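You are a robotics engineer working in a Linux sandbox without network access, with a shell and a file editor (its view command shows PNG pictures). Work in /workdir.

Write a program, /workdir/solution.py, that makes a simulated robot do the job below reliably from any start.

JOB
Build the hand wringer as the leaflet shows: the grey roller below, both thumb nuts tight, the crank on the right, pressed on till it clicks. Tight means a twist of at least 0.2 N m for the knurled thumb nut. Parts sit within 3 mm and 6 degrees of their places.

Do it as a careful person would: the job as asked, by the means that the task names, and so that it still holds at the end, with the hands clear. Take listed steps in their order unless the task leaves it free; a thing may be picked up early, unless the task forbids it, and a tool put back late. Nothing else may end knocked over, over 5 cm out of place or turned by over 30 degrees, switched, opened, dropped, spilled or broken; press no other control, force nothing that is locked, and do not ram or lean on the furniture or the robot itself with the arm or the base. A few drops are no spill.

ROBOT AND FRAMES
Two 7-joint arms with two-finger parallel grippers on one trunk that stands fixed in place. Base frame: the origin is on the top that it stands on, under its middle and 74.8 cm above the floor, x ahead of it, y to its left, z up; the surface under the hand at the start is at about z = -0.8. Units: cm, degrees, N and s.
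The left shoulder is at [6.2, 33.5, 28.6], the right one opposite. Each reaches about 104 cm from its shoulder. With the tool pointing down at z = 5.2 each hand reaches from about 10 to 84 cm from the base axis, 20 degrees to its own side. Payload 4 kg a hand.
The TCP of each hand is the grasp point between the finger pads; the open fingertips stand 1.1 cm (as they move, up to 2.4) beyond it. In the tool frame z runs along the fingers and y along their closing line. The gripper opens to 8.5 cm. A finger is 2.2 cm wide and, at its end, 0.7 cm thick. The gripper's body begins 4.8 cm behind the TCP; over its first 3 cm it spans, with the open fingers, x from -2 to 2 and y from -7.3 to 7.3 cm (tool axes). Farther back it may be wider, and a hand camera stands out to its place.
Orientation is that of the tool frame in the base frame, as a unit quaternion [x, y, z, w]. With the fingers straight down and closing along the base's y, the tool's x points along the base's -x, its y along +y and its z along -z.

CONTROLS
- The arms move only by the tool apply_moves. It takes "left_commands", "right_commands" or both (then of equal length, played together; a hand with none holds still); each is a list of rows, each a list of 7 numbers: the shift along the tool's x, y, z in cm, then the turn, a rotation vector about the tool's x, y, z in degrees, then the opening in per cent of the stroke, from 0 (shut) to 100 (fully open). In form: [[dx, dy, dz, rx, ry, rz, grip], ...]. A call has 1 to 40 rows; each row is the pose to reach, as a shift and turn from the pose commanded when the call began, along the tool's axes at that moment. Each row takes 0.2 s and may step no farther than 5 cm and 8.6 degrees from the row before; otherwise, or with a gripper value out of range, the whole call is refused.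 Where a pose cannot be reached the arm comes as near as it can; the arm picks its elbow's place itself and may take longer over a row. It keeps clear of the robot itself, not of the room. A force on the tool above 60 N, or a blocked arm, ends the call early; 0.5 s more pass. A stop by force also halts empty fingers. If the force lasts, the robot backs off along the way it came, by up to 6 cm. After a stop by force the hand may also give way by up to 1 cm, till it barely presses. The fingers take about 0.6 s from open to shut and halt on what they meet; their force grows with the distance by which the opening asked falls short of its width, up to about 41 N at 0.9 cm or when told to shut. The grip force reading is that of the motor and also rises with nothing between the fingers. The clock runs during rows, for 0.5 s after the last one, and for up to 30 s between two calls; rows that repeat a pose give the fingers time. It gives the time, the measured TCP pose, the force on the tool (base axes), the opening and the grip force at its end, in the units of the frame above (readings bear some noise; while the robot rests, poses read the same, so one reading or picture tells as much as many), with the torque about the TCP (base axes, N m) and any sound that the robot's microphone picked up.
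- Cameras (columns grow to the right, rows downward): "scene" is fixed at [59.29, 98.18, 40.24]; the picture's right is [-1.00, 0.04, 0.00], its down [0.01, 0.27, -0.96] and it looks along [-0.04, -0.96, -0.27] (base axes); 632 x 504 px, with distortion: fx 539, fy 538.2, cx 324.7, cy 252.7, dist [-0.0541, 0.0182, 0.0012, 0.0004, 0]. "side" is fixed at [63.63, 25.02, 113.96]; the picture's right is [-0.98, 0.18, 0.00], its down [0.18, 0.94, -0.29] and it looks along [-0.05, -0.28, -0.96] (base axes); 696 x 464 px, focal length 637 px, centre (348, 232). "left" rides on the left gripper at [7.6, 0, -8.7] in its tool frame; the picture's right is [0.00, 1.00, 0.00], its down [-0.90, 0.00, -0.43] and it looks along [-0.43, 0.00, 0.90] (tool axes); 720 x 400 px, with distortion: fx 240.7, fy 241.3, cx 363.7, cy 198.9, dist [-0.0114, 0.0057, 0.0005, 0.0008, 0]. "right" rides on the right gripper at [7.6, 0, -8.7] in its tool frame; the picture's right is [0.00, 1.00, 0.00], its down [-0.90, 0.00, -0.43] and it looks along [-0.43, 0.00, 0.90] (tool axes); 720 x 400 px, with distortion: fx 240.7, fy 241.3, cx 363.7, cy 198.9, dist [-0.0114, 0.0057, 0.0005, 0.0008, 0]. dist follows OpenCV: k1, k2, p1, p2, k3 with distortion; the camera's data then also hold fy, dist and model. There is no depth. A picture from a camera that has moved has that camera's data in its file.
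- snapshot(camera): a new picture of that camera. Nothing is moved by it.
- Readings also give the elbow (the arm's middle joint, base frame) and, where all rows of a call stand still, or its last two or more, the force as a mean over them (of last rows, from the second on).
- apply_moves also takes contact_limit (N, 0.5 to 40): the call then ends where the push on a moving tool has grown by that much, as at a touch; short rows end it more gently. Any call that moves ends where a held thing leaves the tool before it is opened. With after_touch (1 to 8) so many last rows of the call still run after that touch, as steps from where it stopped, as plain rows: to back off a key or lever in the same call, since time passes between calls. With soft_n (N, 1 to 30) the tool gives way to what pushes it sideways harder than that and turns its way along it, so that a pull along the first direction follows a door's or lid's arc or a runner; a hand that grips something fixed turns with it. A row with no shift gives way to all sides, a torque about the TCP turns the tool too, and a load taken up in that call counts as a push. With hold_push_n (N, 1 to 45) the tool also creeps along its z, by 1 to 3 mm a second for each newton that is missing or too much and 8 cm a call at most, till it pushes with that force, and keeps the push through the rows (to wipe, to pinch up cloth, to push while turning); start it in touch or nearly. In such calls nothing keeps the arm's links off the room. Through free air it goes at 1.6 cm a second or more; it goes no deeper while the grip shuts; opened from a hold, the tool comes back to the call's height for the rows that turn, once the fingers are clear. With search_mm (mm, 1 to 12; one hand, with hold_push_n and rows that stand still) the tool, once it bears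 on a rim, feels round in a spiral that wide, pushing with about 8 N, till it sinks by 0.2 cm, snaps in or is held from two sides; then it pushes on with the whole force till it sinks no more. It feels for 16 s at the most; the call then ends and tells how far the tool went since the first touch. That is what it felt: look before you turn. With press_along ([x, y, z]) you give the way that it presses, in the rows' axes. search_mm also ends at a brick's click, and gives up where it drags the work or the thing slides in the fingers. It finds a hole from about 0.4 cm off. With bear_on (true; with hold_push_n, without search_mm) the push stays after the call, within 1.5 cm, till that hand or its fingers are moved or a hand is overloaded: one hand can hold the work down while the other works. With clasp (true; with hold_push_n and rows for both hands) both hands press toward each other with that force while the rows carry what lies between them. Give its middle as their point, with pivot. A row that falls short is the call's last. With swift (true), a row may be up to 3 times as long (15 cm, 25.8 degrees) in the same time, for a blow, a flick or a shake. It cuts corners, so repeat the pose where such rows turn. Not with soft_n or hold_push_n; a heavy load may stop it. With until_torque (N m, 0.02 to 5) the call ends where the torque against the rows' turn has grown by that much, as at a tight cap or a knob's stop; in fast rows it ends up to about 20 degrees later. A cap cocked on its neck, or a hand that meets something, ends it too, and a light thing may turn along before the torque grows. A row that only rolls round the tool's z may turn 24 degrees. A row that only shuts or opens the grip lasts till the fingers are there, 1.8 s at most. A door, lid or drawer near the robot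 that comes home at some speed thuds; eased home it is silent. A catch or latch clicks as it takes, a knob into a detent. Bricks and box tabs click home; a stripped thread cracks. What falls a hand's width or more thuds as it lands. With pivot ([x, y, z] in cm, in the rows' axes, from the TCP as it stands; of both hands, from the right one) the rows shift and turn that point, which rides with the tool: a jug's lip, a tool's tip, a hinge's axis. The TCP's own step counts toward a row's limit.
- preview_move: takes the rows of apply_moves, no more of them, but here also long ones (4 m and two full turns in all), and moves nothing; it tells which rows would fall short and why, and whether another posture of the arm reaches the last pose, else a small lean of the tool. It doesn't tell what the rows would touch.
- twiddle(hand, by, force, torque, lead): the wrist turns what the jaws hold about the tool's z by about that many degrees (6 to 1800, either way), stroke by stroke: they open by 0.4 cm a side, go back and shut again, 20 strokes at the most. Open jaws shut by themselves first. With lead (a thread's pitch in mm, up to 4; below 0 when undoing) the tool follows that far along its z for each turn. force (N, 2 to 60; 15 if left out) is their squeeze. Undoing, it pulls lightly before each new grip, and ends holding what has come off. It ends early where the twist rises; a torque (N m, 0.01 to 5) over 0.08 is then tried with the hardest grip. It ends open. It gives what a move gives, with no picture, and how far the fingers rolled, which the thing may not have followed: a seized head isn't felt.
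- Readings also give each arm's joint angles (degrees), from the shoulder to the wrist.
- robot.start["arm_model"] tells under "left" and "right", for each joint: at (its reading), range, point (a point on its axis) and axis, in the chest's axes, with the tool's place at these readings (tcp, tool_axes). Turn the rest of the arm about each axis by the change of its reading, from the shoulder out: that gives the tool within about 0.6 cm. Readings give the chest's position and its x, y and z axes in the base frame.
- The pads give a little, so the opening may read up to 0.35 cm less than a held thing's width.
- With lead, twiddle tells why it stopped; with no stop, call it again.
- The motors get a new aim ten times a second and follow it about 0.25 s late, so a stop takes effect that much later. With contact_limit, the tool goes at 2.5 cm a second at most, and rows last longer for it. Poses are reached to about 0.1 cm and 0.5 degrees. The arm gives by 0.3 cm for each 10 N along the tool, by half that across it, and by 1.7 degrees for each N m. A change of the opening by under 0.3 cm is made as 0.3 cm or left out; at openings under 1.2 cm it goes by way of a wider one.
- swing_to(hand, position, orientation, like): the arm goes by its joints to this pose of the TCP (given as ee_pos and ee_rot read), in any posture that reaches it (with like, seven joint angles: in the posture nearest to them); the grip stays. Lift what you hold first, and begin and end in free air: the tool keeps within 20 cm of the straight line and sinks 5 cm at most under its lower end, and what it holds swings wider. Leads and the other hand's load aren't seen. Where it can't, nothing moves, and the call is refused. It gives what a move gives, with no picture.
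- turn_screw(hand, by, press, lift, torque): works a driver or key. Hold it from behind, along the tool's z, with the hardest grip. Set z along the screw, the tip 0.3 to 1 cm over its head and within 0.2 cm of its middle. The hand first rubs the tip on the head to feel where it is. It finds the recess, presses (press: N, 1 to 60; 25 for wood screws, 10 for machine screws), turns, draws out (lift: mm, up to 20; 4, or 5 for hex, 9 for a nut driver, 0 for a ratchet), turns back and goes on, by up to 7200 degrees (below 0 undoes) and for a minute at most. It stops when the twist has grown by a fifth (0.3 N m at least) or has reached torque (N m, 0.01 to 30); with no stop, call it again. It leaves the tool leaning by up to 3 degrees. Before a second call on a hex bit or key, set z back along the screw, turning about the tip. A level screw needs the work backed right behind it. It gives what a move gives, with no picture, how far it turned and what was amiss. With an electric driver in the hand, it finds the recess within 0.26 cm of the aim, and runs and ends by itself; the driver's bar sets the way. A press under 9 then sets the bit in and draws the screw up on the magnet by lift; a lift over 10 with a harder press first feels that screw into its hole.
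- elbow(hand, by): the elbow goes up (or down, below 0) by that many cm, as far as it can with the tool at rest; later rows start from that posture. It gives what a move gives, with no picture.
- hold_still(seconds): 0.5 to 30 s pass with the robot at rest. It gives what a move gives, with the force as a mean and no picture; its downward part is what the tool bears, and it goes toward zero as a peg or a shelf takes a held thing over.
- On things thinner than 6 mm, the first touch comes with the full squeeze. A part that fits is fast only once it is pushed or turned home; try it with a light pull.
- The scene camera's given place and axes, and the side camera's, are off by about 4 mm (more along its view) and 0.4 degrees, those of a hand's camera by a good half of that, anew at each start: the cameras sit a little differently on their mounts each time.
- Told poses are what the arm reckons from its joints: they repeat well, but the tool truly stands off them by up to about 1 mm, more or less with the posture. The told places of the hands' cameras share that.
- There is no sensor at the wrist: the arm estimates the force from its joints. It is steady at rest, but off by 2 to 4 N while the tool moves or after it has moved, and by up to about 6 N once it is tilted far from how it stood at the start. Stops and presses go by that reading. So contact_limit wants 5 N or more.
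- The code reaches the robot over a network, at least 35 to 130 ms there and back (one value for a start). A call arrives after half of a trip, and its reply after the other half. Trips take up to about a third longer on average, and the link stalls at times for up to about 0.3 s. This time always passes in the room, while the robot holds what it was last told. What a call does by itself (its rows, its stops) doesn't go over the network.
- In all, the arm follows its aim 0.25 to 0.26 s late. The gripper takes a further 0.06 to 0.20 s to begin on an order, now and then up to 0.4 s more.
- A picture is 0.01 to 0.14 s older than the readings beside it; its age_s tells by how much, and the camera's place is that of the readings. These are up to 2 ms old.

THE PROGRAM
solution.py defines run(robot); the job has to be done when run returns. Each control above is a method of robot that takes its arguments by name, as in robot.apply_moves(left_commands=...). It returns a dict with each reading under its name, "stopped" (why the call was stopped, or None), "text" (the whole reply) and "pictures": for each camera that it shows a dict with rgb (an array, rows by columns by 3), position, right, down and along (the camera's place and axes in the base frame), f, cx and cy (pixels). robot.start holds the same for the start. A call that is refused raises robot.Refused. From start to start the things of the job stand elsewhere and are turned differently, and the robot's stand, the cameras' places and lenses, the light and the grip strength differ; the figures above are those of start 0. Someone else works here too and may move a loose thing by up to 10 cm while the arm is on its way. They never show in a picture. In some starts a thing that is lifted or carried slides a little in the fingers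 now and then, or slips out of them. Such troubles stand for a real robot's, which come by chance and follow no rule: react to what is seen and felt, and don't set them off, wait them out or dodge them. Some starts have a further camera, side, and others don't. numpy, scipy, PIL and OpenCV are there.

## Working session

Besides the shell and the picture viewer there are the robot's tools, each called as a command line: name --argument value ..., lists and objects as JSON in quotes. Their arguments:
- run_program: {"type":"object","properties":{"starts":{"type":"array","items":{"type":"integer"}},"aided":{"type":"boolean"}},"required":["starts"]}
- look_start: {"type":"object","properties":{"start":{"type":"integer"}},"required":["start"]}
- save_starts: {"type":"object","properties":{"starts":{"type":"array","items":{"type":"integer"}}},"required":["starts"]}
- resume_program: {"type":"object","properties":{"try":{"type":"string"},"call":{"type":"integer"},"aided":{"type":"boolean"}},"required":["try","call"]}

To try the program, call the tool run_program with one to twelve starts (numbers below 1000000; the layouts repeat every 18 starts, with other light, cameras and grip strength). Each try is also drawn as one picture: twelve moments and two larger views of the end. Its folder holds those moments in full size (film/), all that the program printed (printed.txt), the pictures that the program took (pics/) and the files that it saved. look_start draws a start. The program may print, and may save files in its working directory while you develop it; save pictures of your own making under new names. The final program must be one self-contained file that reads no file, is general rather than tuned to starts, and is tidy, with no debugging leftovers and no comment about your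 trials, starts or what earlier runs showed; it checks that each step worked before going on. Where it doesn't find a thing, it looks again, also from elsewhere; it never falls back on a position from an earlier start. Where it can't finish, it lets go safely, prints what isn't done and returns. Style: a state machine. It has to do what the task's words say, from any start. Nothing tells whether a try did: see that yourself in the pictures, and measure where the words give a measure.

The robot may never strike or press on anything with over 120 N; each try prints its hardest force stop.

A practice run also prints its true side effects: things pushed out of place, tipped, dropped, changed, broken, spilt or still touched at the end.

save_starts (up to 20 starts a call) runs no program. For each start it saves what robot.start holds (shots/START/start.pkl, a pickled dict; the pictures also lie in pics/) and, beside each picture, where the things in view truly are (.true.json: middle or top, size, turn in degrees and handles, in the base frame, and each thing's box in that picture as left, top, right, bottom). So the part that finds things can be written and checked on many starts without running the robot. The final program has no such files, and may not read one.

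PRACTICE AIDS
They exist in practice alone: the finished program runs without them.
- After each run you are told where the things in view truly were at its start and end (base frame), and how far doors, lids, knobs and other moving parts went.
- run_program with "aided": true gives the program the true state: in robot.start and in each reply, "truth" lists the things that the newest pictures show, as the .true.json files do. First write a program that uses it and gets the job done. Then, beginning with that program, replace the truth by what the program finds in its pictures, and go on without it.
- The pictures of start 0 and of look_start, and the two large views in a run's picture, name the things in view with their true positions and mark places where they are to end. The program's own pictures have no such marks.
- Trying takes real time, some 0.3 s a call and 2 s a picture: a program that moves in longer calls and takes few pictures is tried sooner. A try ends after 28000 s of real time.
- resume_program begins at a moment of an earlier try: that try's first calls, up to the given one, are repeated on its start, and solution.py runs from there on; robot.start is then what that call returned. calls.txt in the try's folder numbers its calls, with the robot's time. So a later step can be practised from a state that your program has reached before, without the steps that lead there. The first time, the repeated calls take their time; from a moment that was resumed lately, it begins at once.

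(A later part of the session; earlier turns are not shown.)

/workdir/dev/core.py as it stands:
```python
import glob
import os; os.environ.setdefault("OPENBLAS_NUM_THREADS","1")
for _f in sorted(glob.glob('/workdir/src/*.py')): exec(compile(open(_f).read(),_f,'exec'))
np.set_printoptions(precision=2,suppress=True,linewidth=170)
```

```bash
cd /workdir && wc -l src/*.py && cat dev/cfg.json && ls runs | tail -15
```

```text
    93 src/00_head.py
   164 src/10_kin.py
   114 src/20_shapes.py
    94 src/25_parts.py
   149 src/30_view.py
   202 src/35_fit.py
   126 src/38_search.py
   146 src/40_scene.py
   188 src/50_arms.py
   227 src/55_plan.py
    80 src/58_scout.py
   568 src/60_builder.py
  2151 total
{"save":["choose","recover","inspect","replan","turn_down","drag"]}
037_start114
037_start115
037_start116
038_start115
039_start115
040_start112
041_start117
041_start118
041_start119
041_start120
041_start121
041_start122
041_start123
041_start124
041_start125
```

```bash
cd /workdir && sed -n 1,420p src/60_builder.py
```

```text
# ---------------------------------------------------------------- the state machine

class Builder:
    """Each state is a method that does one step, checks it and returns the next state."""

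    PATIENCE = 12
    TOUCH = 8.0
    STIFFNESS = 20.0

    def __init__(self, robot):
        self.arms = Arms(robot)
        self.scene = Scene([self.arms.kinematics[hand].shoulder for hand in HANDS])
        self.planner = Planner(self.scene, self.arms)
        self.scout = Scout(self.scene, self.arms, self.planner)
        self.first_views = [self.arms.view(camera, robot.start["pictures"][camera]) for camera in (*HANDS, "scene")]
        self.seat = SEATS[0]
        self.transfer = self.in_hand = self.sought = self.wound_back = None
        self.setbacks = self.attempts = self.surveys = 0
        self.backed = self.clicked = self.tight = False

    def run(self):
        state = self.find_frame
        while state:
            try:
                state = state()
            except Setback as setback:
                print(f"{self.seat.name}: {setback}")
                self.setbacks += 1
                state = self.recover if self.setbacks < self.PATIENCE else self.give_up

    # ---- finding things

    def find_frame(self):
        if self.scene.find_frame(self.first_views):
            return self.first_survey
        self.setbacks += 3
        return self.look_elsewhere if self.setbacks < self.PATIENCE else self.give_up

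    def look_elsewhere(self):
        self.first_views = []
        for hand, side in zip(HANDS, (1, -1)):
            x, y, yaw = self.arms.random.uniform((38, 18, -70), (55, 30, 70))
            obstacles = Obstacles(self.scene.fixed, [(np.eye(4), (200, 200, 27))], self.arms.body(other(hand)))
            self.arms.travel(hand, shift(x, side * y, 34) @ turn("z", yaw) @ DOWN, obstacles, hand_spheres(FULL_OPENING))
        self.first_views = [self.arms.view(camera) for camera in (*HANDS, "scene")]
        return self.find_frame

    def first_survey(self):
        """Looks over the board, and tunes the cameras' colours and mounts to what is known of it."""
        views = self.scout.survey()
        every = views + self.first_views
        for camera in (*HANDS, "scene"):
            self.arms.gains[camera] = 128 / self.scene.board_colour([view for view in every if view.camera == camera])
        for view in every:
            view.balance(self.arms.gains[view.camera])
        calibrate([self.scene.frame, self.scene.board], [v for v in every if v.camera in HANDS], self.arms.corrections)
        self.scene.find_fixtures(every)
        self.scene.find_parts(views, thorough=False)
        self.surveys += 1
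        return self.choose

    def survey(self):
        views = self.scout.survey()
        if not (self.scene.follow_frame(views) or self.scene.find_frame(views)):
            raise Setback("the frame is not to be seen")
        self.scene.loose = []
        self.scene.find_parts(views)
        self.surveys += 1
        if not (any(thing.kind == self.seat.kind for thing in self.scene.loose) or self._found_at_seat()):
            self.scene.phantoms, self.setbacks = [], self.setbacks + 2
            raise Setback("it is not to be seen")
        return self.choose

    def inspect(self):
        """Looks closely where a part was last believed to be: first at that place, then round it."""
        thing, scene = self.sought, self.scene
        x, y, z = carry(inverse(scene.frame.pose), thing.middle)
        if abs(x) < 16 and abs(y) < 6 and z > 2.5 and thing.kind == self.seat.kind and self._found_at_seat():
            self.sought = None
            return self.choose
        centre, views = carry(scene.frame.pose, (x, y, 1.5)), []
        for radius in (5, 14):
            views += self.scout.inspect(centre, radius)
            known = list(scene.loose)
            scene.find_parts(views, centre, radius + thing.shape.radius)
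            for found in [found for found in scene.loose if found not in known]:
                again = found.kind == thing.kind and np.linalg.norm(found.middle - thing.middle) < 0.4
                if found.score < FOUND and not again:
                    scene.loose.remove(found)
                found.score = max(found.score, SURE)
            if any(found.kind == thing.kind and found not in known for found in scene.loose):
                break
        else:
            scene.phantoms.append(thing)
        self.sought = None
        return self.choose

    def _found_at_seat(self):
        views = self.scout.inspect(carry(self.scene.frame.pose, (self.seat.position[0], 0, 11)), 5)
        self.scene.follow_frame(views)
        thing = self.scene.find_at_seat(self.seat, views)
        if thing.score < FOUND:
            return False
        thing.score = SURE
        if self._is_home(thing):
            self._done(thing)
        else:
            self.scene.loose.append(thing)
        return True

    def _is_home(self, thing):
        """Whether a part that is seen at its seat needs nothing more; a picture cannot tell that of a nut."""
        if thing.kind == "crank":
            return self.clicked and thing.score > LIKELY and self._on_its_way(thing.pose)
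        return thing.kind != "nut" and self.scene.is_seated(self.seat, thing)

    def choose(self):
        """Takes the leaflet's next step, once every part has been seen well enough."""
        scene = self.scene
        if len(scene.fitted) == len(SEATS):
            return self.finish
        self.seat = next(seat for seat in SEATS if seat not in scene.fitted)
        doubtful = [thing for thing in scene.loose if thing.score < SURE]
        if doubtful:
            return self._lose(doubtful[0])
        parts = [thing for thing in scene.loose if thing.kind == self.seat.kind]
        if not parts or (scene.missing() and self.surveys < 2):
            return self.survey
        parts = [thing for thing in parts if self._on_its_way(thing.pose)] or parts
        self.transfer = self.planner.plan_any(parts, self.seat)
        return self.drag if np.isinf(self.transfer.cost) else self.approach

    def drag(self):
        """No grasp fits the part where it lies: draws it out into the open under the fingertips."""
        self._lose(self.transfer.thing)
        hand, first, last = self.planner.dragging(self.transfer.thing)
        self.transfer = self.transfer._replace(hand=hand)
        self.scout.rest(other(hand))
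        self.scout.go(hand, shift(z=2) @ first, 0, then=[first, last])
        self.arms.move(hand, shift(z=-0.5) @ first, step=0.15, contact_limit=5)
        self.arms.move(hand, last @ inverse(first) @ self.arms.tool(hand), step=0.3, contact_limit=2 * self.TOUCH)
        self._shift_hand(hand, 2 * UP)
        raise Setback("it lay where no hand could take it")

    def _lose(self, thing):
        self.scene.loose = [known for known in self.scene.loose if known is not thing]
        self.sought, self.in_hand = thing, None
        return self.inspect

    def _on_its_way(self, place):
        out, aside, askew = self.scene.misfit(self.seat, place)
        return -0.5 < out < entry_distance(self.seat) - 0.1 and aside < 0.4 and askew < 14

    # ---- picking up

    def approach(self):
        """Goes to stand off the part and looks whether, and just where, it still lies."""
        _, hand, thing, grasp, start, _, _ = self.transfer
        tool = start @ grasp.tool
        self.scout.rest(other(hand))
        self.scout.go(hand, tool @ shift(z=-Planner.STAND_OFF), self._widest_opening(tool), then=[tool, shift(z=3) @ tool])
        steps = np.linspace(-1, 1, 15)
        seen = search(thing.kind, [self.arms.view(hand)], self.scene.things(thing), [start], lattice(steps, steps, (0,)),
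                      (0.5, 0.5, 0.05, 2, 2, 10), slack=2)
        if seen.score < LIKELY:
            return self._lose(thing)
        distance, angle = apart(seen.pose, start)
        thing.pose = seen.pose
        return self.grip if distance < 0.45 and angle < 8 else self.choose

    def _widest_opening(self, tool):
        around = Obstacles(self.scene.things(self.transfer.thing), self.scene.ground())
        openings = self.transfer.grasp.pinch.width + np.arange(2.0, FINGER_PLAY - 0.1, -0.3)
        gaps = [around.tool_clearance([tool, tool @ shift(z=-2)], hand_spheres(opening), 0.4).min() for opening in openings]
        return openings[np.argmax(gaps)]

    def grip(self):
        _, hand, thing, grasp, _, _, fitting = self.transfer
        tool = thing.pose @ grasp.tool
        way_in = line(self.arms.tool(hand), [tool @ shift(z=-4.5), tool @ shift(z=-1)])
        self.arms.play(hand, way_in + line(way_in[-1], [tool], 0.25), contact_limit=self.TOUCH)
        x, y, z = (inverse(self.arms.tool(hand)) @ tool)[:3, 3]
        if np.linalg.norm([x, y, z]) < 0.35:
            self.arms.set_fingers(hand, 0)
        self._lose(thing)
        if not self._holding():
            self.planner.failures.append((hand, tool))
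            raise Setback("the fingers did not close on it as expected")
        self.in_hand, self.sought, self.attempts = shift(x, 0, z) @ inverse(grasp.tool), None, 0
        if not (fitting and self._on_its_way(thing.pose)):
            return self.lift
        goals = [place @ twin for place in seated_poses(self.seat) for twin in twins(thing.kind)]
        nearest = min(goals, key=lambda goal: apart(self.scene.frame.pose @ goal, thing.pose)[1])
        self.transfer = self.transfer._replace(goal=nearest)
        return self.back_up if thing.kind == "crank" else self.insert

    def _holding(self):
        hand, pinch = self.transfer.hand, self.transfer.grasp.pinch
        return self.arms.asked[hand] == 0 and abs(self.arms.opening(hand) - pinch.width) < (0.35 if pinch.fitting else 0.6)

    def _held(self):
        """The held part where it is now."""
        if not self._holding():
            raise Setback("it slipped out of the fingers")
        self.transfer.thing.pose = self.arms.tool(self.transfer.hand) @ self.in_hand
        return self.transfer.thing

    def lift(self):
        self._draw_clear()
        self.clicked = False
        return self.carry_over

    def _draw_clear(self):
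        """Takes the held part straight out of the frame, or off the board."""
        hand, part = self.transfer.hand, self._held()
        x, y, z = carry(inverse(self.scene.frame.pose) @ part.pose, part.shape.corners).T
        out, aside, _ = self.scene.misfit(self.seat, part.pose)
        if aside < 1:
            self._shift_hand(hand, max(hover_distance(self.seat) - out, 0) * self._way_out())
        else:
            in_frame = ((np.abs(x) < 11.5) & (np.abs(y) < 3)).any()
            self._shift_hand(hand, max((STUD_TOP + 1.5 if in_frame else 6) - z.min(), 0) * UP)

    def _way_out(self):
        return self.scene.frame.pose[:3, :3] @ way_out(self.seat)

    def _shift_hand(self, hand, offset, **options):
        """Moves straight by the offset, or by as much of it as the arm reaches."""
        tool = self.arms.tool(hand)
        for share in (1, 0.75, 0.5, 0.25):
            tools = line(tool, [shift(*(min(share, 0.2) * offset)) @ tool, shift(*(share * offset)) @ tool], 2.0)
            if self.arms.kinematics[hand].follow(self.arms.joints(hand), tools) is not None:
                break
        return self.arms.play(hand, tools, **options)

    # ---- carrying

    def _tool_at(self, out):
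        """The tool pose that holds the part so far out of its goal."""
        if not self.transfer.fitting:
            return shift(z=out) @ self.transfer.goal @ inverse(self.in_hand)
        return shift(*(out * self._way_out())) @ self.scene.frame.pose @ self.transfer.goal @ inverse(self.in_hand)

    def _measure(self):
        """Fits the held part and the frame in one picture, so that the camera's own errors cancel."""
        hand, kind, (grasp, pinch) = self.transfer.hand, self._held().kind, self.transfer.grasp
        views, others = [self.arms.view(hand)], self.scene.things()
        axes = self.arms.tool(hand) @ shift(z=fingertip(pinch.width) - pinch.overlap)
        near, far = np.linspace(-0.2, 0.2, 9), np.linspace(-1.2, 1.2, 25)
        seen = search(kind, views, others, [self.arms.tool(hand) @ inverse(grasp)],
                      lattice(near, near / 2, (0,)) @ axes[:3, :3].T, (0.08, 0.05, 0.06, 0.5, 1.5, 0.5), axes, slack=1)
        slid = search(kind, views, others, axes @ lying("y", *range(-24, 25, 4)) @ inverse(axes) @ seen.pose,
                      lattice(far, (0,), far) @ axes[:3, :3].T, (0.3, 0.03, 0.3, 0.5, 5, 0.5), axes)
        change = np.linalg.norm(slid.middle - seen.middle) + apart(slid.pose, seen.pose)[1] / 25
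        if slid.score > seen.score + (0.1 if kind == "spring" else 0.04) * (1 + change):
            seen = slid
        self.in_hand = inverse(self.arms.tool(hand)) @ seen.pose
        if self.transfer.fitting and not self.scene.follow_frame(views, [seen]):
            self.scene.find_frame(views + [self.arms.view(camera) for camera in (other(hand), "scene")])
            raise Setback("the frame is not where it stood")

    def _has_slid(self):
        distance, angle = apart(inverse(self.in_hand), self.transfer.grasp.tool)
        return distance > 0.35 or angle > 6

    def carry_over(self):
        hand, fitting = self.transfer.hand, self.transfer.fitting
        self.scout.go(hand, self._tool_at(hover_distance(self.seat) if fitting else 3),
                      load=self._held().shape.spheres(self.in_hand), then=[self._tool_at(0)])
        self._measure()
        if self._has_slid():
            return self.replan
        if not fitting:
            return self.set_down
        return self.back_up if self.seat.kind == "crank" else self.align

    def replan(self):
        """Plans anew for the part as it now sits in the fingers."""
        self.transfer = self.transfer._replace(grasp=self.transfer.grasp._replace(tool=inverse(self.in_hand)))
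        transfer = self.planner.plan(self._held(), self.seat, self.transfer)
        if np.isinf(transfer.cost):
            return self.lay_down
        self.transfer, self.attempts = transfer, 0
        return self.carry_over

    def lay_down(self):
        """Lays the part on the board as well as it can be, held as it is."""
        hand, load = self.transfer.hand, self._held().shape.spheres(self.in_hand)
        tool = self.planner.laying(hand, load)
        self.scout.go(hand, shift(z=2) @ tool, load=load, then=[tool])
        self.transfer.thing.pose = tool @ self.in_hand
        self._free_hand()
        return self._lose(self.transfer.thing)

    def set_down(self):
        hand = self.transfer.hand
        way_down = line(self.arms.tool(hand), [self._tool_at(2), self._tool_at(0.5)])
        self.arms.play(hand, way_down + line(way_down[-1], [self._tool_at(-0.3)], 0.1), contact_limit=5)
        part = self._held()
        self._let_go(hand)
        steps = np.linspace(-0.6, 0.6, 9)
        seen = search(part.kind, [self.arms.view(hand)], self.scene.things(), [self.transfer.goal], lattice(steps, steps, (0,)))
        if seen.score < FOUND:
            return self._lose(part)
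        seen.score = SURE
        self.scene.loose.append(seen)
        return self.choose

    def _let_go(self, hand):
        self.in_hand = None
        self.arms.set_fingers(hand, self.arms.opening(hand) + FINGER_PLAY)
        self._shift_hand(hand, -Planner.STAND_OFF * self.arms.tool(hand)[:3, 2])

    # ---- putting in place

    def align(self):
        hand, entry = self.transfer.hand, entry_distance(self.seat)
        if self.seat.kind == "nut":
            self.arms.call("elbow", hand=hand, by=20)
        if self.arms.move(hand, self._tool_at(hover_distance(self.seat) - 1), self._tool_at(entry + 0.5),
                          contact_limit=self.TOUCH):
            raise Setback("it touched something over its seat")
        self._measure()
        return self.insert

    def insert(self):
        """Slides the part in, slowly where it enters and where it lands, until it is felt to bear on its seat."""
        hand, kind, entry = self.transfer.hand, self.seat.kind, entry_distance(self.seat)
        outs = np.r_[np.arange(entry + 0.5, entry - 0.6, -0.15), np.arange(entry - 0.7, 0.6, -0.5)]
        outs = np.r_[outs[outs > 0.5], np.arange(0.4, -0.55, -0.1)]
        way_in = line(self.arms.tool(hand), [self._tool_at(out) for out in outs[outs < max(self._out(), 0) + 0.1]])
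        self.arms.play(hand, way_in, contact_limit=self.TOUCH)
        if kind == "nut" or self._out() > 0.5:
            return self.feel
        return self.press if kind == "crank" else self.release

    def feel(self):
        """The part bears on something short of its seat: feels round for the way in; else lifts it and looks again."""
        hand, tool, out = self.transfer.hand, self.arms.tool(self.transfer.hand), self._out()
        self.attempts += 1
        if self.attempts > 3:
            self._give_up_grasp()
            raise Setback(f"it jams {out:.1f} cm short of its seat")
        self.arms.play(hand, [tool], hold_push_n=self.TOUCH, search_mm=2 if self.seat.kind == "nut" else 4,
                       press_along=(-self._way_out() @ tool[:3, :3]).tolist())
        if self.seat.kind == "nut":
            if self._out() < THREAD_RUN + 0.25:
                return self.ease
        elif self._out() < out - 0.15 or "two sides" in self.arms.reading["text"]:
            tool, aimed = self.arms.tool(hand), self._tool_at(self._out())
            self.in_hand = shift(*((aimed - tool)[:3, 3] @ tool[:3, :3])) @ self.in_hand
            return self.insert
        self._shift_hand(hand, (entry_distance(self.seat) + 0.5 - self._out()) * self._way_out())
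        self._measure()
        return self.insert

    def _give_up_grasp(self):
        """Has the part put down and taken in another way before it is tried again."""
        grasp = self.transfer.grasp
        self.planner.failures.append((self.transfer.hand, self._tool_at(0)))
        self.transfer = self.transfer._replace(grasp=grasp._replace(pinch=grasp.pinch._replace(fitting=False)))

    def _out(self):
        return self.scene.misfit(self.seat, self._held().pose)[0]

    def release(self):
        hand, part = self.transfer.hand, self._held()
        self._let_go(hand)
        seen = self.scene.find_at_seat(self.seat, [self.arms.view(hand)])
        return self._done(seen) if self._is_home(seen) else self._lose(part)

    def _done(self, thing):
        place = inverse(self.scene.frame.pose) @ thing.pose
        self.scene.fitted[self.seat] = min(seated_poses(self.seat), key=lambda seated: apart(seated, place)[1])
        self.setbacks, self.sought = 0, None
        return self.choose

    # ---- the thumb nuts

    def ease(self):
        """Takes the strain off the nut on its stud before it is turned."""
        hand = self.transfer.hand
        for _ in range(3):
            self._shift_hand(hand, (self.arms.force(hand) - 3 * UP) / (2.5 * self.STIFFNESS))
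        self._lose(self._held())
        wrist = self.arms.kinematics[hand].signs[6] * self.arms.joints(hand)[6]
        self.wound_back = self.arms.tool(hand) @ turn("z", -np.clip(wrist + STROKE / 2, 0, STROKE - 30))
        self.attempts, self.tight = 0, False
        return self.spin

    def spin(self):
        """Gives the nut a quick stroke about its own axis, pressing lightly so that the thread takes."""
        hand, width = self.transfer.hand, self.transfer.grasp.pinch.width
        tool = self.arms.tool(hand)
        x, y, _ = carry(inverse(tool), self.transfer.thing.middle)
        rolls = np.linspace(0, STROKE - self._rolled(), 9)
        forth = [tool @ shift(x, y, min(roll / 200, 0.2)) @ turn("z", roll) @ shift(-x, -y) for roll in rolls]
        stopped = self.arms.play(hand, [*forth, forth[-1], *[shift(z=0.2) @ forth[-1]] * 2], [width - 0.2] * 11 + [width + 1.2])
        if stopped:
            raise Setback(f"turning it stopped: {stopped}")
        return self.centre

    def tighten(self):
        """Gives the nut a slow stroke; if the wrist feels more than the twist asked for, nips it up with the hardest grip."""
        self.tight = self._twist(STROKE, 1.25 * TIGHT, 20)
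        if self.tight:
            self._twist(30, 1.9 * TIGHT, 60)
        return self.centre

    def _twist(self, degrees, torque, force):
        """Returns whether the twist reached the torque."""
        hand = self.transfer.hand
        stopped = self.arms.call("twiddle", hand=hand, by=degrees, torque=torque, force=force, lead=10 * THREAD_PITCH)
        self.arms.asked[hand] = self.arms.opening(hand)
        if stopped and "torque asked" not in stopped:
            raise Setback(f"turning it stopped: {stopped}")
        return bool(stopped)
```

```bash
cd /workdir && sed -n 420,570p src/60_builder.py; cat src/00_head.py | sed -n 1,45p
```

```text
    def centre(self):
        """Rolls the open hand round the nut, looks at it from both sides, and sets the hand true for the next stroke."""
        hand, pinch = self.transfer.hand, self.transfer.grasp.pinch
        views, tool = [self.arms.view(hand)], self.arms.tool(hand)
        roll = STROKE * (self.tight and self._rolled() < STROKE / 2) - self._rolled()
        self.arms.play(hand, line(tool, tool @ lying("z", roll / 2, roll, roll), swivel=20))
        views.append(self.arms.view(hand))
        self.scene.follow_frame(views)
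        nut = self.scene.find_at_seat(self.seat, views)
        out, aside, askew = self.scene.misfit(self.seat, nut.pose)
        self.attempts += 1
        if nut.score < GLIMPSED or aside > 0.3 or askew > 12:
            raise Setback("it is not on its stud")
        if self.tight:
            if not self.scene.is_seated(self.seat, nut):
                raise Setback("it binds before it is down")
            self._shift_hand(hand, 4 * UP)
            return self._done(nut)
        if self.attempts > 2 * THREAD_RUN / THREAD_PITCH * 360 / STROKE:
            raise Setback("it does not get tight")
        self.transfer.thing.pose = nut.pose
        self._shift_hand(hand, nut.middle + (fingertip(pinch.width) - 0.2) * UP - self.arms.tool(hand)[:3, 3])
        return self.spin if out > 0.2 else self.tighten

    def _rolled(self):
        """How far the hand is through its stroke."""
        cosine, sine = (inverse(self.wound_back) @ self.arms.tool(self.transfer.hand))[:2, 0]
        return (np.degrees(np.arctan2(sine, cosine)) + 90) % 360 - 90

    # ---- the crank

    def back_up(self):
        """Sets the other hand against the far end of the shaft, since the frame stands loose."""
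        hand, away = other(self.transfer.hand), -self._way_out()
        cost, tool = self.planner.backstop(hand, self.arms.body(self.transfer.hand))
        if np.isinf(cost):
            self._give_up_grasp()
            raise Setback("no hand can back the frame up")
        self.scout.go(hand, shift(*(Planner.BACK_OFF * away)) @ tool, 0, then=[tool])
        self.backed = True
        self.arms.move(hand, shift(*away) @ tool, tool, step=0.5, contact_limit=self.TOUCH)
        return self.insert if self._on_its_way(self._held().pose) else self.align

    def _back_away(self):
        if self.backed:
            self.backed = False
            self._shift_hand(other(self.transfer.hand), -Planner.BACK_OFF * self._way_out())

    def press(self):
        """Presses ever harder between the two hands until the crank is heard to click, then eases off."""
        self.clicked, self.attempts = any(self._squeeze(push) for push in (8, 14, 19, 24, 28, 32, 36, 40, 43, 45)), 0
        for _ in range(4):
            if self.arms.force(self.transfer.hand) @ self._way_out() > 6:
                self._squeeze(3)
        self._back_away()
        if not self.clicked:
            raise Setback("it did not click")
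        return self.turn_down

    def _squeeze(self, push):
        """Moves both hands along the shaft toward that push; returns whether a click was heard."""
        inward = {self.transfer.hand: -self._way_out(), other(self.transfer.hand): self._way_out()}
        self.arms.nudge_both({hand: way * min((push + self.arms.force(hand) @ way) / self.STIFFNESS, 0.5)
                              for hand, way in inward.items()})
        return any(sound in str(self.arms.reading.get("heard")) for sound in ("snap", "click"))

    def turn_down(self):
        """Lets go and looks at the crank; turns it on by its hub unless it hangs down as in the leaflet."""
        hand, crank, slid = self.transfer.hand, self._held(), shift(*(-self._out() * self._way_out()))
        tool, hub = slid @ self.arms.tool(hand), slid @ crank.pose
        self._lose(crank)
        self._let_go(hand)
        seen = self.scene.find_at_seat(self.seat, [self.arms.view(hand)])
        angle = self._crank_angle(seen.pose if seen.score > LIKELY else hub)
        self.attempts += 1
        if abs(angle) < 1 + self.attempts or self.attempts > 5:
            return self._done(seen) if self._is_home(seen) else self.inspect
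        self.arms.move(hand, tool @ shift(z=-3), tool, step=1, contact_limit=self.TOUCH)
        sways = np.linspace(0, -angle, int(abs(angle) / 5) + 2)
        forth = self._arc(hub, sways)
        back = self._arc(hub, -sways[:len(sways) - len(forth) + 1])
        self.arms.play(hand, back)
        self.arms.set_fingers(hand, 0)
        self.in_hand, self.sought = inverse(back[-1]) @ hub @ turn("x", angle - self._crank_angle(hub)), None
        self.arms.play(hand, back[::-1] + forth)
        return self.turn_down

    def _crank_angle(self, place):
        return np.degrees(rotation_vector(inverse(self.scene.frame.pose) @ place)[0])

    def _arc(self, hub, sways):
        """Tool poses turned about the hub's axis by these angles, as far as the arm gets and stays clear."""
        hand, around = self.transfer.hand, self.scout.obstacles(self.transfer.hand)
        kinematics, joints, arc = self.arms.kinematics[hand], [self.arms.joints(hand)], [self.arms.tool(hand)]
        spheres = hand_spheres(self.arms.opening(hand))
        least = min(around.clearance(*kinematics.spheres(joints, spheres))[0] - 0.05, 0.15)
        for tool in (hub @ lying("x", *sways) @ inverse(hub) @ arc[0])[1:]:
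            joints = kinematics.follow(joints[0], [tool])
            if joints is None or lean(tool) < 135 or around.clearance(*kinematics.spheres(joints, spheres))[0] < least:
                break
            arc.append(tool)
        return arc

    # ---- trouble and the end

    def recover(self):
        """Gets the hands clear after a setback; goes on with the part if it is still held, else looks for it."""
        self._back_away()
        if self.in_hand is not None and self._holding():
            self._draw_clear()
            return self.replan
        if self.in_hand is not None:
            self.transfer.thing.pose = self.arms.tool(self.transfer.hand) @ self.in_hand
            self._lose(self.transfer.thing)
        if self.transfer and self.sought is self.transfer.thing:
            self._free_hand()
        return self.inspect if self.sought else self.choose if self.surveys else self.first_survey

    def _free_hand(self):
        """Lowers whatever is between the fingers until it bears on something, and lets go."""
        hand = self.transfer.hand
        if self.arms.asked[hand] == 0 and self.arms.opening(hand) > 0.2:
            self._shift_hand(hand, -self.arms.tool(hand)[2, 3] * UP, contact_limit=5)
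        self._let_go(hand)

    def give_up(self):
        """Puts down what is still held."""
        with contextlib.suppress(Setback):
            self._back_away()
            if self.in_hand is not None:
                self._draw_clear()
                self.lay_down()
        with contextlib.suppress(Setback):
            if self.transfer:
                self._free_hand()
        return self.finish

    def finish(self):
        """Takes the hands clear and tells what is not done."""
        for hand in HANDS if self.scene.board else ():
            with contextlib.suppress(Setback):
                self.scout.rest(hand)
        left = [seat.name for seat in SEATS if seat not in self.scene.fitted]
        print("Not done: " + ", ".join(left) if left else "The wringer is built.")


def run(robot):
    Builder(robot).run()
"""Builds the hand wringer with two arms.

Lengths are in cm, angles in degrees, forces in N. A pose is a 4 x 4 matrix. The wringer frame's own
axes are: x to the right (seen from FRONT), y to the back, z up from the board.
"""
import contextlib
import copy
import functools
import itertools
from collections import Counter, namedtuple

import cv2
import numpy as np
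from scipy import ndimage
from scipy.spatial import ConvexHull
from scipy.spatial.transform import Rotation

HANDS = ("left", "right")


class Setback(Exception):
    """A step did not work; the state machine looks again and tries anew."""


# ---------------------------------------------------------------- geometry

def pose(rotation=None, position=(0, 0, 0)):
    matrix = np.eye(4)
    if rotation is not None:
        matrix[:3, :3] = rotation
    matrix[:3, 3] = position
    return matrix


def shift(x=0.0, y=0.0, z=0.0):
    return pose(None, (x, y, z))


def turn(axis, degrees):
    i, j = {"x": (1, 2), "y": (2, 0), "z": (0, 1)}[axis]
    c, s = np.cos(np.radians(degrees)), np.sin(np.radians(degrees))
    matrix = np.eye(4)
    matrix[i, i], matrix[i, j], matrix[j, i], matrix[j, j] = c, -s, s, c
    return matrix
```

```bash
cd /workdir && cat dev/wrap.py; cat dev/sh_.sh; bash dev/sh_.sh 041_start118 18 50
```

```text
"""dev wrapper: logs states, fits, calls; saves overlays and resumable state"""
import sys,os,pickle,time,traceback,json,glob
sys.path.insert(0,'/workdir/dev')
import core
from core import *
from data import draw,NAMES
CFG=json.load(open('/workdir/dev/cfg.json'))
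DROPPED=set()
class Proxy:
    def __init__(s,r,n=0): s._r=r;s.start=r.start;s.Refused=r.Refused;s.n=n;s.truth=r.start.get('truth');s.t=0
    def __getattr__(s,name):
        f=getattr(s._r,name)
        def g(**k):
            s.n+=1;r=f(**k);s.truth=r.get('truth') or s.truth;s.t=r.get('time',s.t)
            if name!='snapshot':
                h=k.get('hand') or ('left' if 'left_commands' in k else 'right');t=r['text']
                extra=[l for l in t.split('\n') if not l.startswith(('left_','right_','chest','time','left joints','right joints'))]
                if r['stopped'] or name!='apply_moves' or len(k)>1 or extra or CFG.get('all'):
                    print(f"      #{s.n} {name} {h} {({a:b for a,b in k.items() if 'comm' not in a and a not in('hand','position','orientation','like')})} F{r[h+'_force']} M{r[h+'_torque']} o{r[h+'_opening']} p{r[h+'_ee_pos']}",' | '.join(extra)[:400])
                if name in('twiddle','elbow'): print('      joints',r[h+'_joint angles'],r[h+'_ee_rot'])
                if name=='swing_to': print('      like',np.round(k['like']),'got',r[h+'_joint angles'])
            return r
        return g
def tr(P,thing):
    n={v:k for k,v in NAMES.items()};n['frame']='wringer frame'
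    c=[t for t in (P.truth or []) if t['name']==n.get(thing.kind)]
    if not c: return ''
    t=min(c,key=lambda t:np.linalg.norm(thing.middle-t['centre']))
    return f" err{thing.middle-t['centre']} tilt{lean(thing.pose):.0f}/{t['tilt']} yaw{(np.degrees(np.arctan2(thing.pose[1,0],thing.pose[0,0]))-t['yaw']+45)%90-45:.1f}"
def run(robot):
    out=sys.stdout;sys.stdout=open('log.txt','w',buffering=1)
    try: run2(robot)
    except Exception: traceback.print_exc(file=sys.stdout)
    finally: sys.stdout=out
    print(''.join(l for l in open('log.txt') if l[0] not in ' =')[-1500:])
def run2(robot):
    P=Proxy(robot);depth=[0];os.makedirs('ov',exist_ok=True);pend={}
    def spy(name):
        f=getattr(core,name)
        def g(*a,**k):
            depth[0]+=1
            try: t=f(*a,**k)
            finally: depth[0]-=1
            if depth[0]==0 and t.kind not in('holder','leaflet','board') and (name!='identify' or t.score>.45):
                views=a[1] if name=='search' else a[2];d=''
                if name=='fit':
                    ax=a[5] if len(a)>5 else shift(*t.middle);D=inverse(ax)@t.pose@inverse(a[1])@ax;d=f' d{D[:3,3]}{np.degrees(rotation_vector(D)).round(1)}'
                print(f'    {name} {t.kind} {t.score:.2f}{d}{tr(P,t)}'+(f' at{t.middle.round(1)} lean{lean(t.pose):.0f}' if name=='identify' else ''))
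                if name=='search' and k.get('slack')==1: name2='held'
                else: name2=name
                if len(views)==1: pend.setdefault(P.n,[views[0],[]])[1].append((t.kind,t.pose,t.score,name2))
            return t
        setattr(core,name,g)
    for n in('fit','search','identify'): spy(n)
    if 'arm_model' not in robot.start or robot.start['time']>0:
        d=pickle.load(open(CFG['resume'],'rb'));now=robot.start;P.start=d['start'];B=Builder(P);P.n=d['n']
        B.arms.reading=d['reading'];B.arms.asked,B.arms.corrections,B.arms.gains=d['arms'];B.scene.__dict__.update(d['scene']);B.__dict__.update(d['b']);state=getattr(B,d['state']);N={s.name:s for s in SEATS};B.seat=N[B.seat.name];B.scene.fitted={N[s.name]:p for s,p in B.scene.fitted.items()}
        pass
    else: B=Builder(P);state=B.find_frame
    def flush():
        for n,(v,ts) in pend.items():
            w=copy.copy(v);w.image=None;w._paints={};w._edges={};w.raw=cv2.imencode('.png',v.raw)[1];w.clear=cv2.imencode('.png',v.clear)[1]
            pickle.dump((w,B.arms.gains[v.camera],ts,[(t.kind,t.pose) for t in B.scene.things()],P.truth),open(f'ov/{n:03d}.pkl','wb'))
        pend.clear()
    if CFG.get('exp'):
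        import importlib;importlib.import_module(CFG['exp']).go(B,P);flush();return
    def logged(f):
        def g():
            nm=f.__name__
            if nm=='approach':
                T=B.transfer;print(f'== {B.seat.name}: {T.hand} cost {T.cost:.1f} fitting {T.fitting} lean {180-lean(T.start@T.grasp.tool):.0f}>{180-lean(T.goal@T.grasp.tool):.0f} w{T.grasp.pinch.width}')
            print(f'  [{P.n}] {nm} t={P.t:.0f} cpu={time.process_time():.0f}',np.array(B.scene.misfit(B.seat,B.arms.tool(B.transfer.hand)@B.in_hand)) if B.in_hand is not None and B.transfer.fitting and nm not in('lift','carry_over') else '',flush=True)
            st={k:v for k,v in P.start.items()}
            if nm in('spin','tighten','centre'):
                h=B.transfer.hand;print('      p',B.arms.tool(h)[:3,3],'F',B.arms.force(h),'j7',B.arms.joints(h)[[0,6]],'ecc',carry(inverse(B.arms.tool(h)),B.transfer.thing.middle),'misfit',np.array(B.scene.misfit(B.seat,B.transfer.thing.pose)),[(t['centre'],t['yaw']) for t in P.truth or() if 'frame' in t['name'] or 'nut' in t['name'] and np.linalg.norm(B.transfer.thing.middle-t['centre'])<5])
            if nm in CFG['save']:
                pickle.dump(dict(start=st,n=P.n,reading={k:v for k,v in B.arms.reading.items() if k!='pictures'},arms=(B.arms.asked,B.arms.corrections,B.arms.gains),scene=B.scene.__dict__,b={k:v for k,v in B.__dict__.items() if k not in('arms','scene','planner','scout','first_views') and not callable(v)},state=nm),open(f'st{P.n:03d}_{nm}.pkl','wb'))
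            if nm==CFG.get('at','choose') and len(B.scene.fitted)>=CFG.get('stop',99): return None
            if nm=='insert' and B.attempts==0 and CFG.get('perturb'):
                a=np.random.uniform(0,7);d=CFG['perturb']*np.roll([np.cos(a),np.sin(a),0],B.seat.kind=='crank');print('    perturb',d);B.in_hand=shift(*(B.scene.frame.pose[:3,:3]@d@B.arms.tool(B.transfer.hand)[:3,:3]))@B.in_hand
            if nm=='carry_over' and B.seat.kind in CFG.get('drop',()) and B.seat.name not in DROPPED and B.transfer.fitting:
                DROPPED.add(B.seat.name);h=B.transfer.hand;play=B.arms.play
                def cut(hand,tools,*a,**k):
                    B.arms.play=play;n=max(1,int(len(tools)*np.random.uniform(*CFG.get('share',(.1,.9)))));play(hand,tools[:n]);play(hand,[B.arms.tool(h)],B.arms.opening(h)+1.2);play(hand,[B.arms.tool(h)],0);print('    dropped at',carry(inverse(B.scene.frame.pose),B.arms.tool(h)[:3,3]));return 'dropped'
                B.arms.play=cut
            try: nxt=f()
            finally: flush()
            return nxt
        g.__name__=f.__name__
        return g
    for nm in [n for n in vars(Builder) if not n.startswith('_') and callable(getattr(B,n)) and n!='run']: setattr(B,nm,logged(getattr(B,nm)))
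    B.find_frame=getattr(B,state.__name__)
    try: B.run()
    except Exception: traceback.print_exc(file=sys.stdout)
sh_ () 
{ 
    awk -v a="$2" -v b="$3" '/^  \[[0-9]+\]/{n=substr($1,2)+0} n>=a&&n<=b' runs/$1/log.txt | sed "s/stopped in row/STOP/; s/ (.* hand): the force on the tool changed.*//; s/'press_along.*\]}//; s/apply_moves//" | cut -c1-190
}
sh_ "$@"
  [18] choose t=34 cpu=25 
== left liner: right cost 2.2 fitting True lean 15>15 w2.3
  [18] approach t=34 cpu=33 
    search liner 0.78 err[-0.03 -0.02  0.05] tilt0/0 yaw0.1
  [20] grip t=67 cpu=33 
      #21  right {'contact_limit': 8.0} F[0.1, -0.6, 2.3] M[-0.03, 0.08, 0.08] o4.32 p[76.43, -16.3, 9.27] 
  [22] lift t=72 cpu=33 
  [23] carry_over t=73 cpu=33 
    search liner 0.75 err[ 0.02 -0.07  0.08] tilt1/1 yaw-0.1
    search liner 0.76 err[-0.   -0.09  0.1 ] tilt1/1 yaw0.0
    fit frame 0.65 d[ 0.05 -0.04 -0.04][0.  0.  0.5] err[ 0.09 -0.01  0.04] tilt0/0 yaw0.4
    search frame 0.66 err[ 0.05 -0.11  0.07] tilt0/0 yaw-0.1
  [25] align t=76 cpu=33 [15.82  0.1   1.16]
      #26  right {'contact_limit': 8.0} F[0.3, -0.4, 2.2] M[0.15, 0.0, 0.03] o2.32 p[51.29, -5.06, 23.59] 
    search liner 0.73 err[ 0.01 -0.01  0.1 ] tilt0/0 yaw0.2
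    search liner 0.74 err[0.03 0.03 0.06] tilt2/0 yaw0.2
    fit frame 0.64 d[-0.06  0.06 -0.03][0.  0.  0.1] err[0.03 0.06 0.06] tilt0/0 yaw0.5
    search frame 0.64 err[0.03 0.05 0.07] tilt0/0 yaw0.4
  [27] insert t=78 cpu=34 [12.22  0.09  0.26]
      #28  right {'contact_limit': 8.0} F[0.0, -2.3, 2.6] M[0.05, 0.28, -0.03] o2.32 p[51.18, -5.0, 23.11] STOP 8
  [28] feel t=81 cpu=34 [11.74  0.07  0.52]
      #29  right {'hold_push_n': 8.0, 'search_mm': 4,  F[-1.7, -2.7, 0.3] M[0.21, -0.13, 0.16] o2.28 p[51.06, -5.16, 15.06] the right tool went since the first touch: [-0.12, -0.19, -8.05]
  [29] insert t=89 cpu=34 [3.71 0.16 1.08]
      #30  right {'contact_limit': 8.0} F[0.4, -1.1, 3.7] M[0.02, 0.16, 0.07] o2.28 p[51.08, -5.12, 11.88] STOP 10
  [30] feel t=92 cpu=34 [0.52 0.1  0.41]
      #31  right {'hold_push_n': 8.0, 'search_mm': 4,  F[-3.3, -7.4, 4.1] M[0.14, 0.01, -0.26] o2.28 p[51.01, -5.45, 11.88] the right tool went since the first touch: [-0.1, -0.32, 0.0] | ST
  [31] insert t=98 cpu=34 [0.52 0.03 0.5 ]
      #32  right {'contact_limit': 8.0} F[0.4, -2.5, 1.2] M[0.22, 0.06, -0.21] o2.32 p[51.02, -5.45, 11.88] STOP 5
  [32] feel t=99 cpu=34 [0.52 0.04 0.41]
      #33  right {'hold_push_n': 8.0, 'search_mm': 4,  F[0.7, -1.9, 10.6] M[0.14, 0.21, 0.0] o2.28 p[50.65, -5.94, 11.85] the right tool went since the first touch: [-0.38, -0.5, -0.03]
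    search liner 0.77 err[-0.03 -0.07  0.06] tilt0/0 yaw0.5
    search liner 0.76 err[-0.09 -0.13  0.12] tilt0/0 yaw0.6
    fit frame 0.58 d[-0.08 -0.39  0.  ][ 0.   0.  -1.5] err[0.16 0.16 0.09] tilt0/0 yaw0.9
    search frame 0.65 err[0.11 0.06 0.08] tilt0/0 yaw0.3
  [35] insert t=118 cpu=34 [11.68  0.36  1.84]
      #36  right {'contact_limit': 8.0} F[0.5, -2.6, 1.1] M[0.19, 0.03, 0.02] o2.28 p[50.84, -5.82, 23.01] STOP 5
  [36] feel t=120 cpu=34 [11.65  0.13  0.59]
left liner: it jams 11.7 cm short of its seat
  [36] recover t=120 cpu=34 [11.65  0.13  0.59]
  [37] replan t=122 cpu=34 [15.64  0.03  0.41]
  [37] carry_over t=122 cpu=42 
    search liner 0.79 err[ 0.04 -0.03  0.07] tilt0/0 yaw0.1
    search liner 0.79 err[ 0.04 -0.03  0.07] tilt0/0 yaw0.2
  [39] set_down t=132 cpu=42 
      #40  right {'contact_limit': 5} F[-0.1, -0.6, 2.6] M[-0.02, -0.23, 0.05] o2.28 p[69.5, -14.08, 9.28] STOP 11
    search liner 0.77 err[ 0.1  -0.04  0.02] tilt0/0 yaw0.2
  [43] choose t=138 cpu=42 
== left liner: right cost 1.3 fitting True lean 0>0 w2.3
  [43] approach t=138 cpu=50 
    search liner 0.76 err[-0.    0.03  0.05] tilt0/0 yaw0.4
  [45] grip t=150 cpu=50 
      #46  right {'contact_limit': 8.0} F[-0.5, 0.0, 1.3] M[0.0, -0.06, 0.02] o4.32 p[69.33, -13.5, 9.36] 
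  [47] lift t=155 cpu=50 
  [48] carry_over t=156 cpu=50 
    search liner 0.70 err[-0.03  0.06  0.05] tilt1/0 yaw-0.6
    search liner 0.71 err[-0.02  0.08 -0.18] tilt1/0 yaw-0.5
    fit frame 0.73 d[ 0.03  0.02 -0.02][ 0.1 -0.1 -0.5] err[0.13 0.09 0.06] tilt0/0 yaw-0.2
  [50] align t=159 cpu=50 [15.56  0.11  0.84]
      #51  right {'contact_limit': 8.0} F[-2.1, -0.2, 1.2] M[-0.11, -0.53, 0.03] o2.28 p[51.23, -5.5, 23.74] 
    search liner 0.71 err[0.04 0.04 0.04] tilt0/0 yaw0.0
    search liner 0.70 err[ 0.03  0.01 -0.23] tilt1/0 yaw0.1
    fit frame 0.72 d[-0.    0.   -0.04][ 0.  -0.   0.1] err[0.13 0.1  0.04] tilt0/0 yaw-0.1
```

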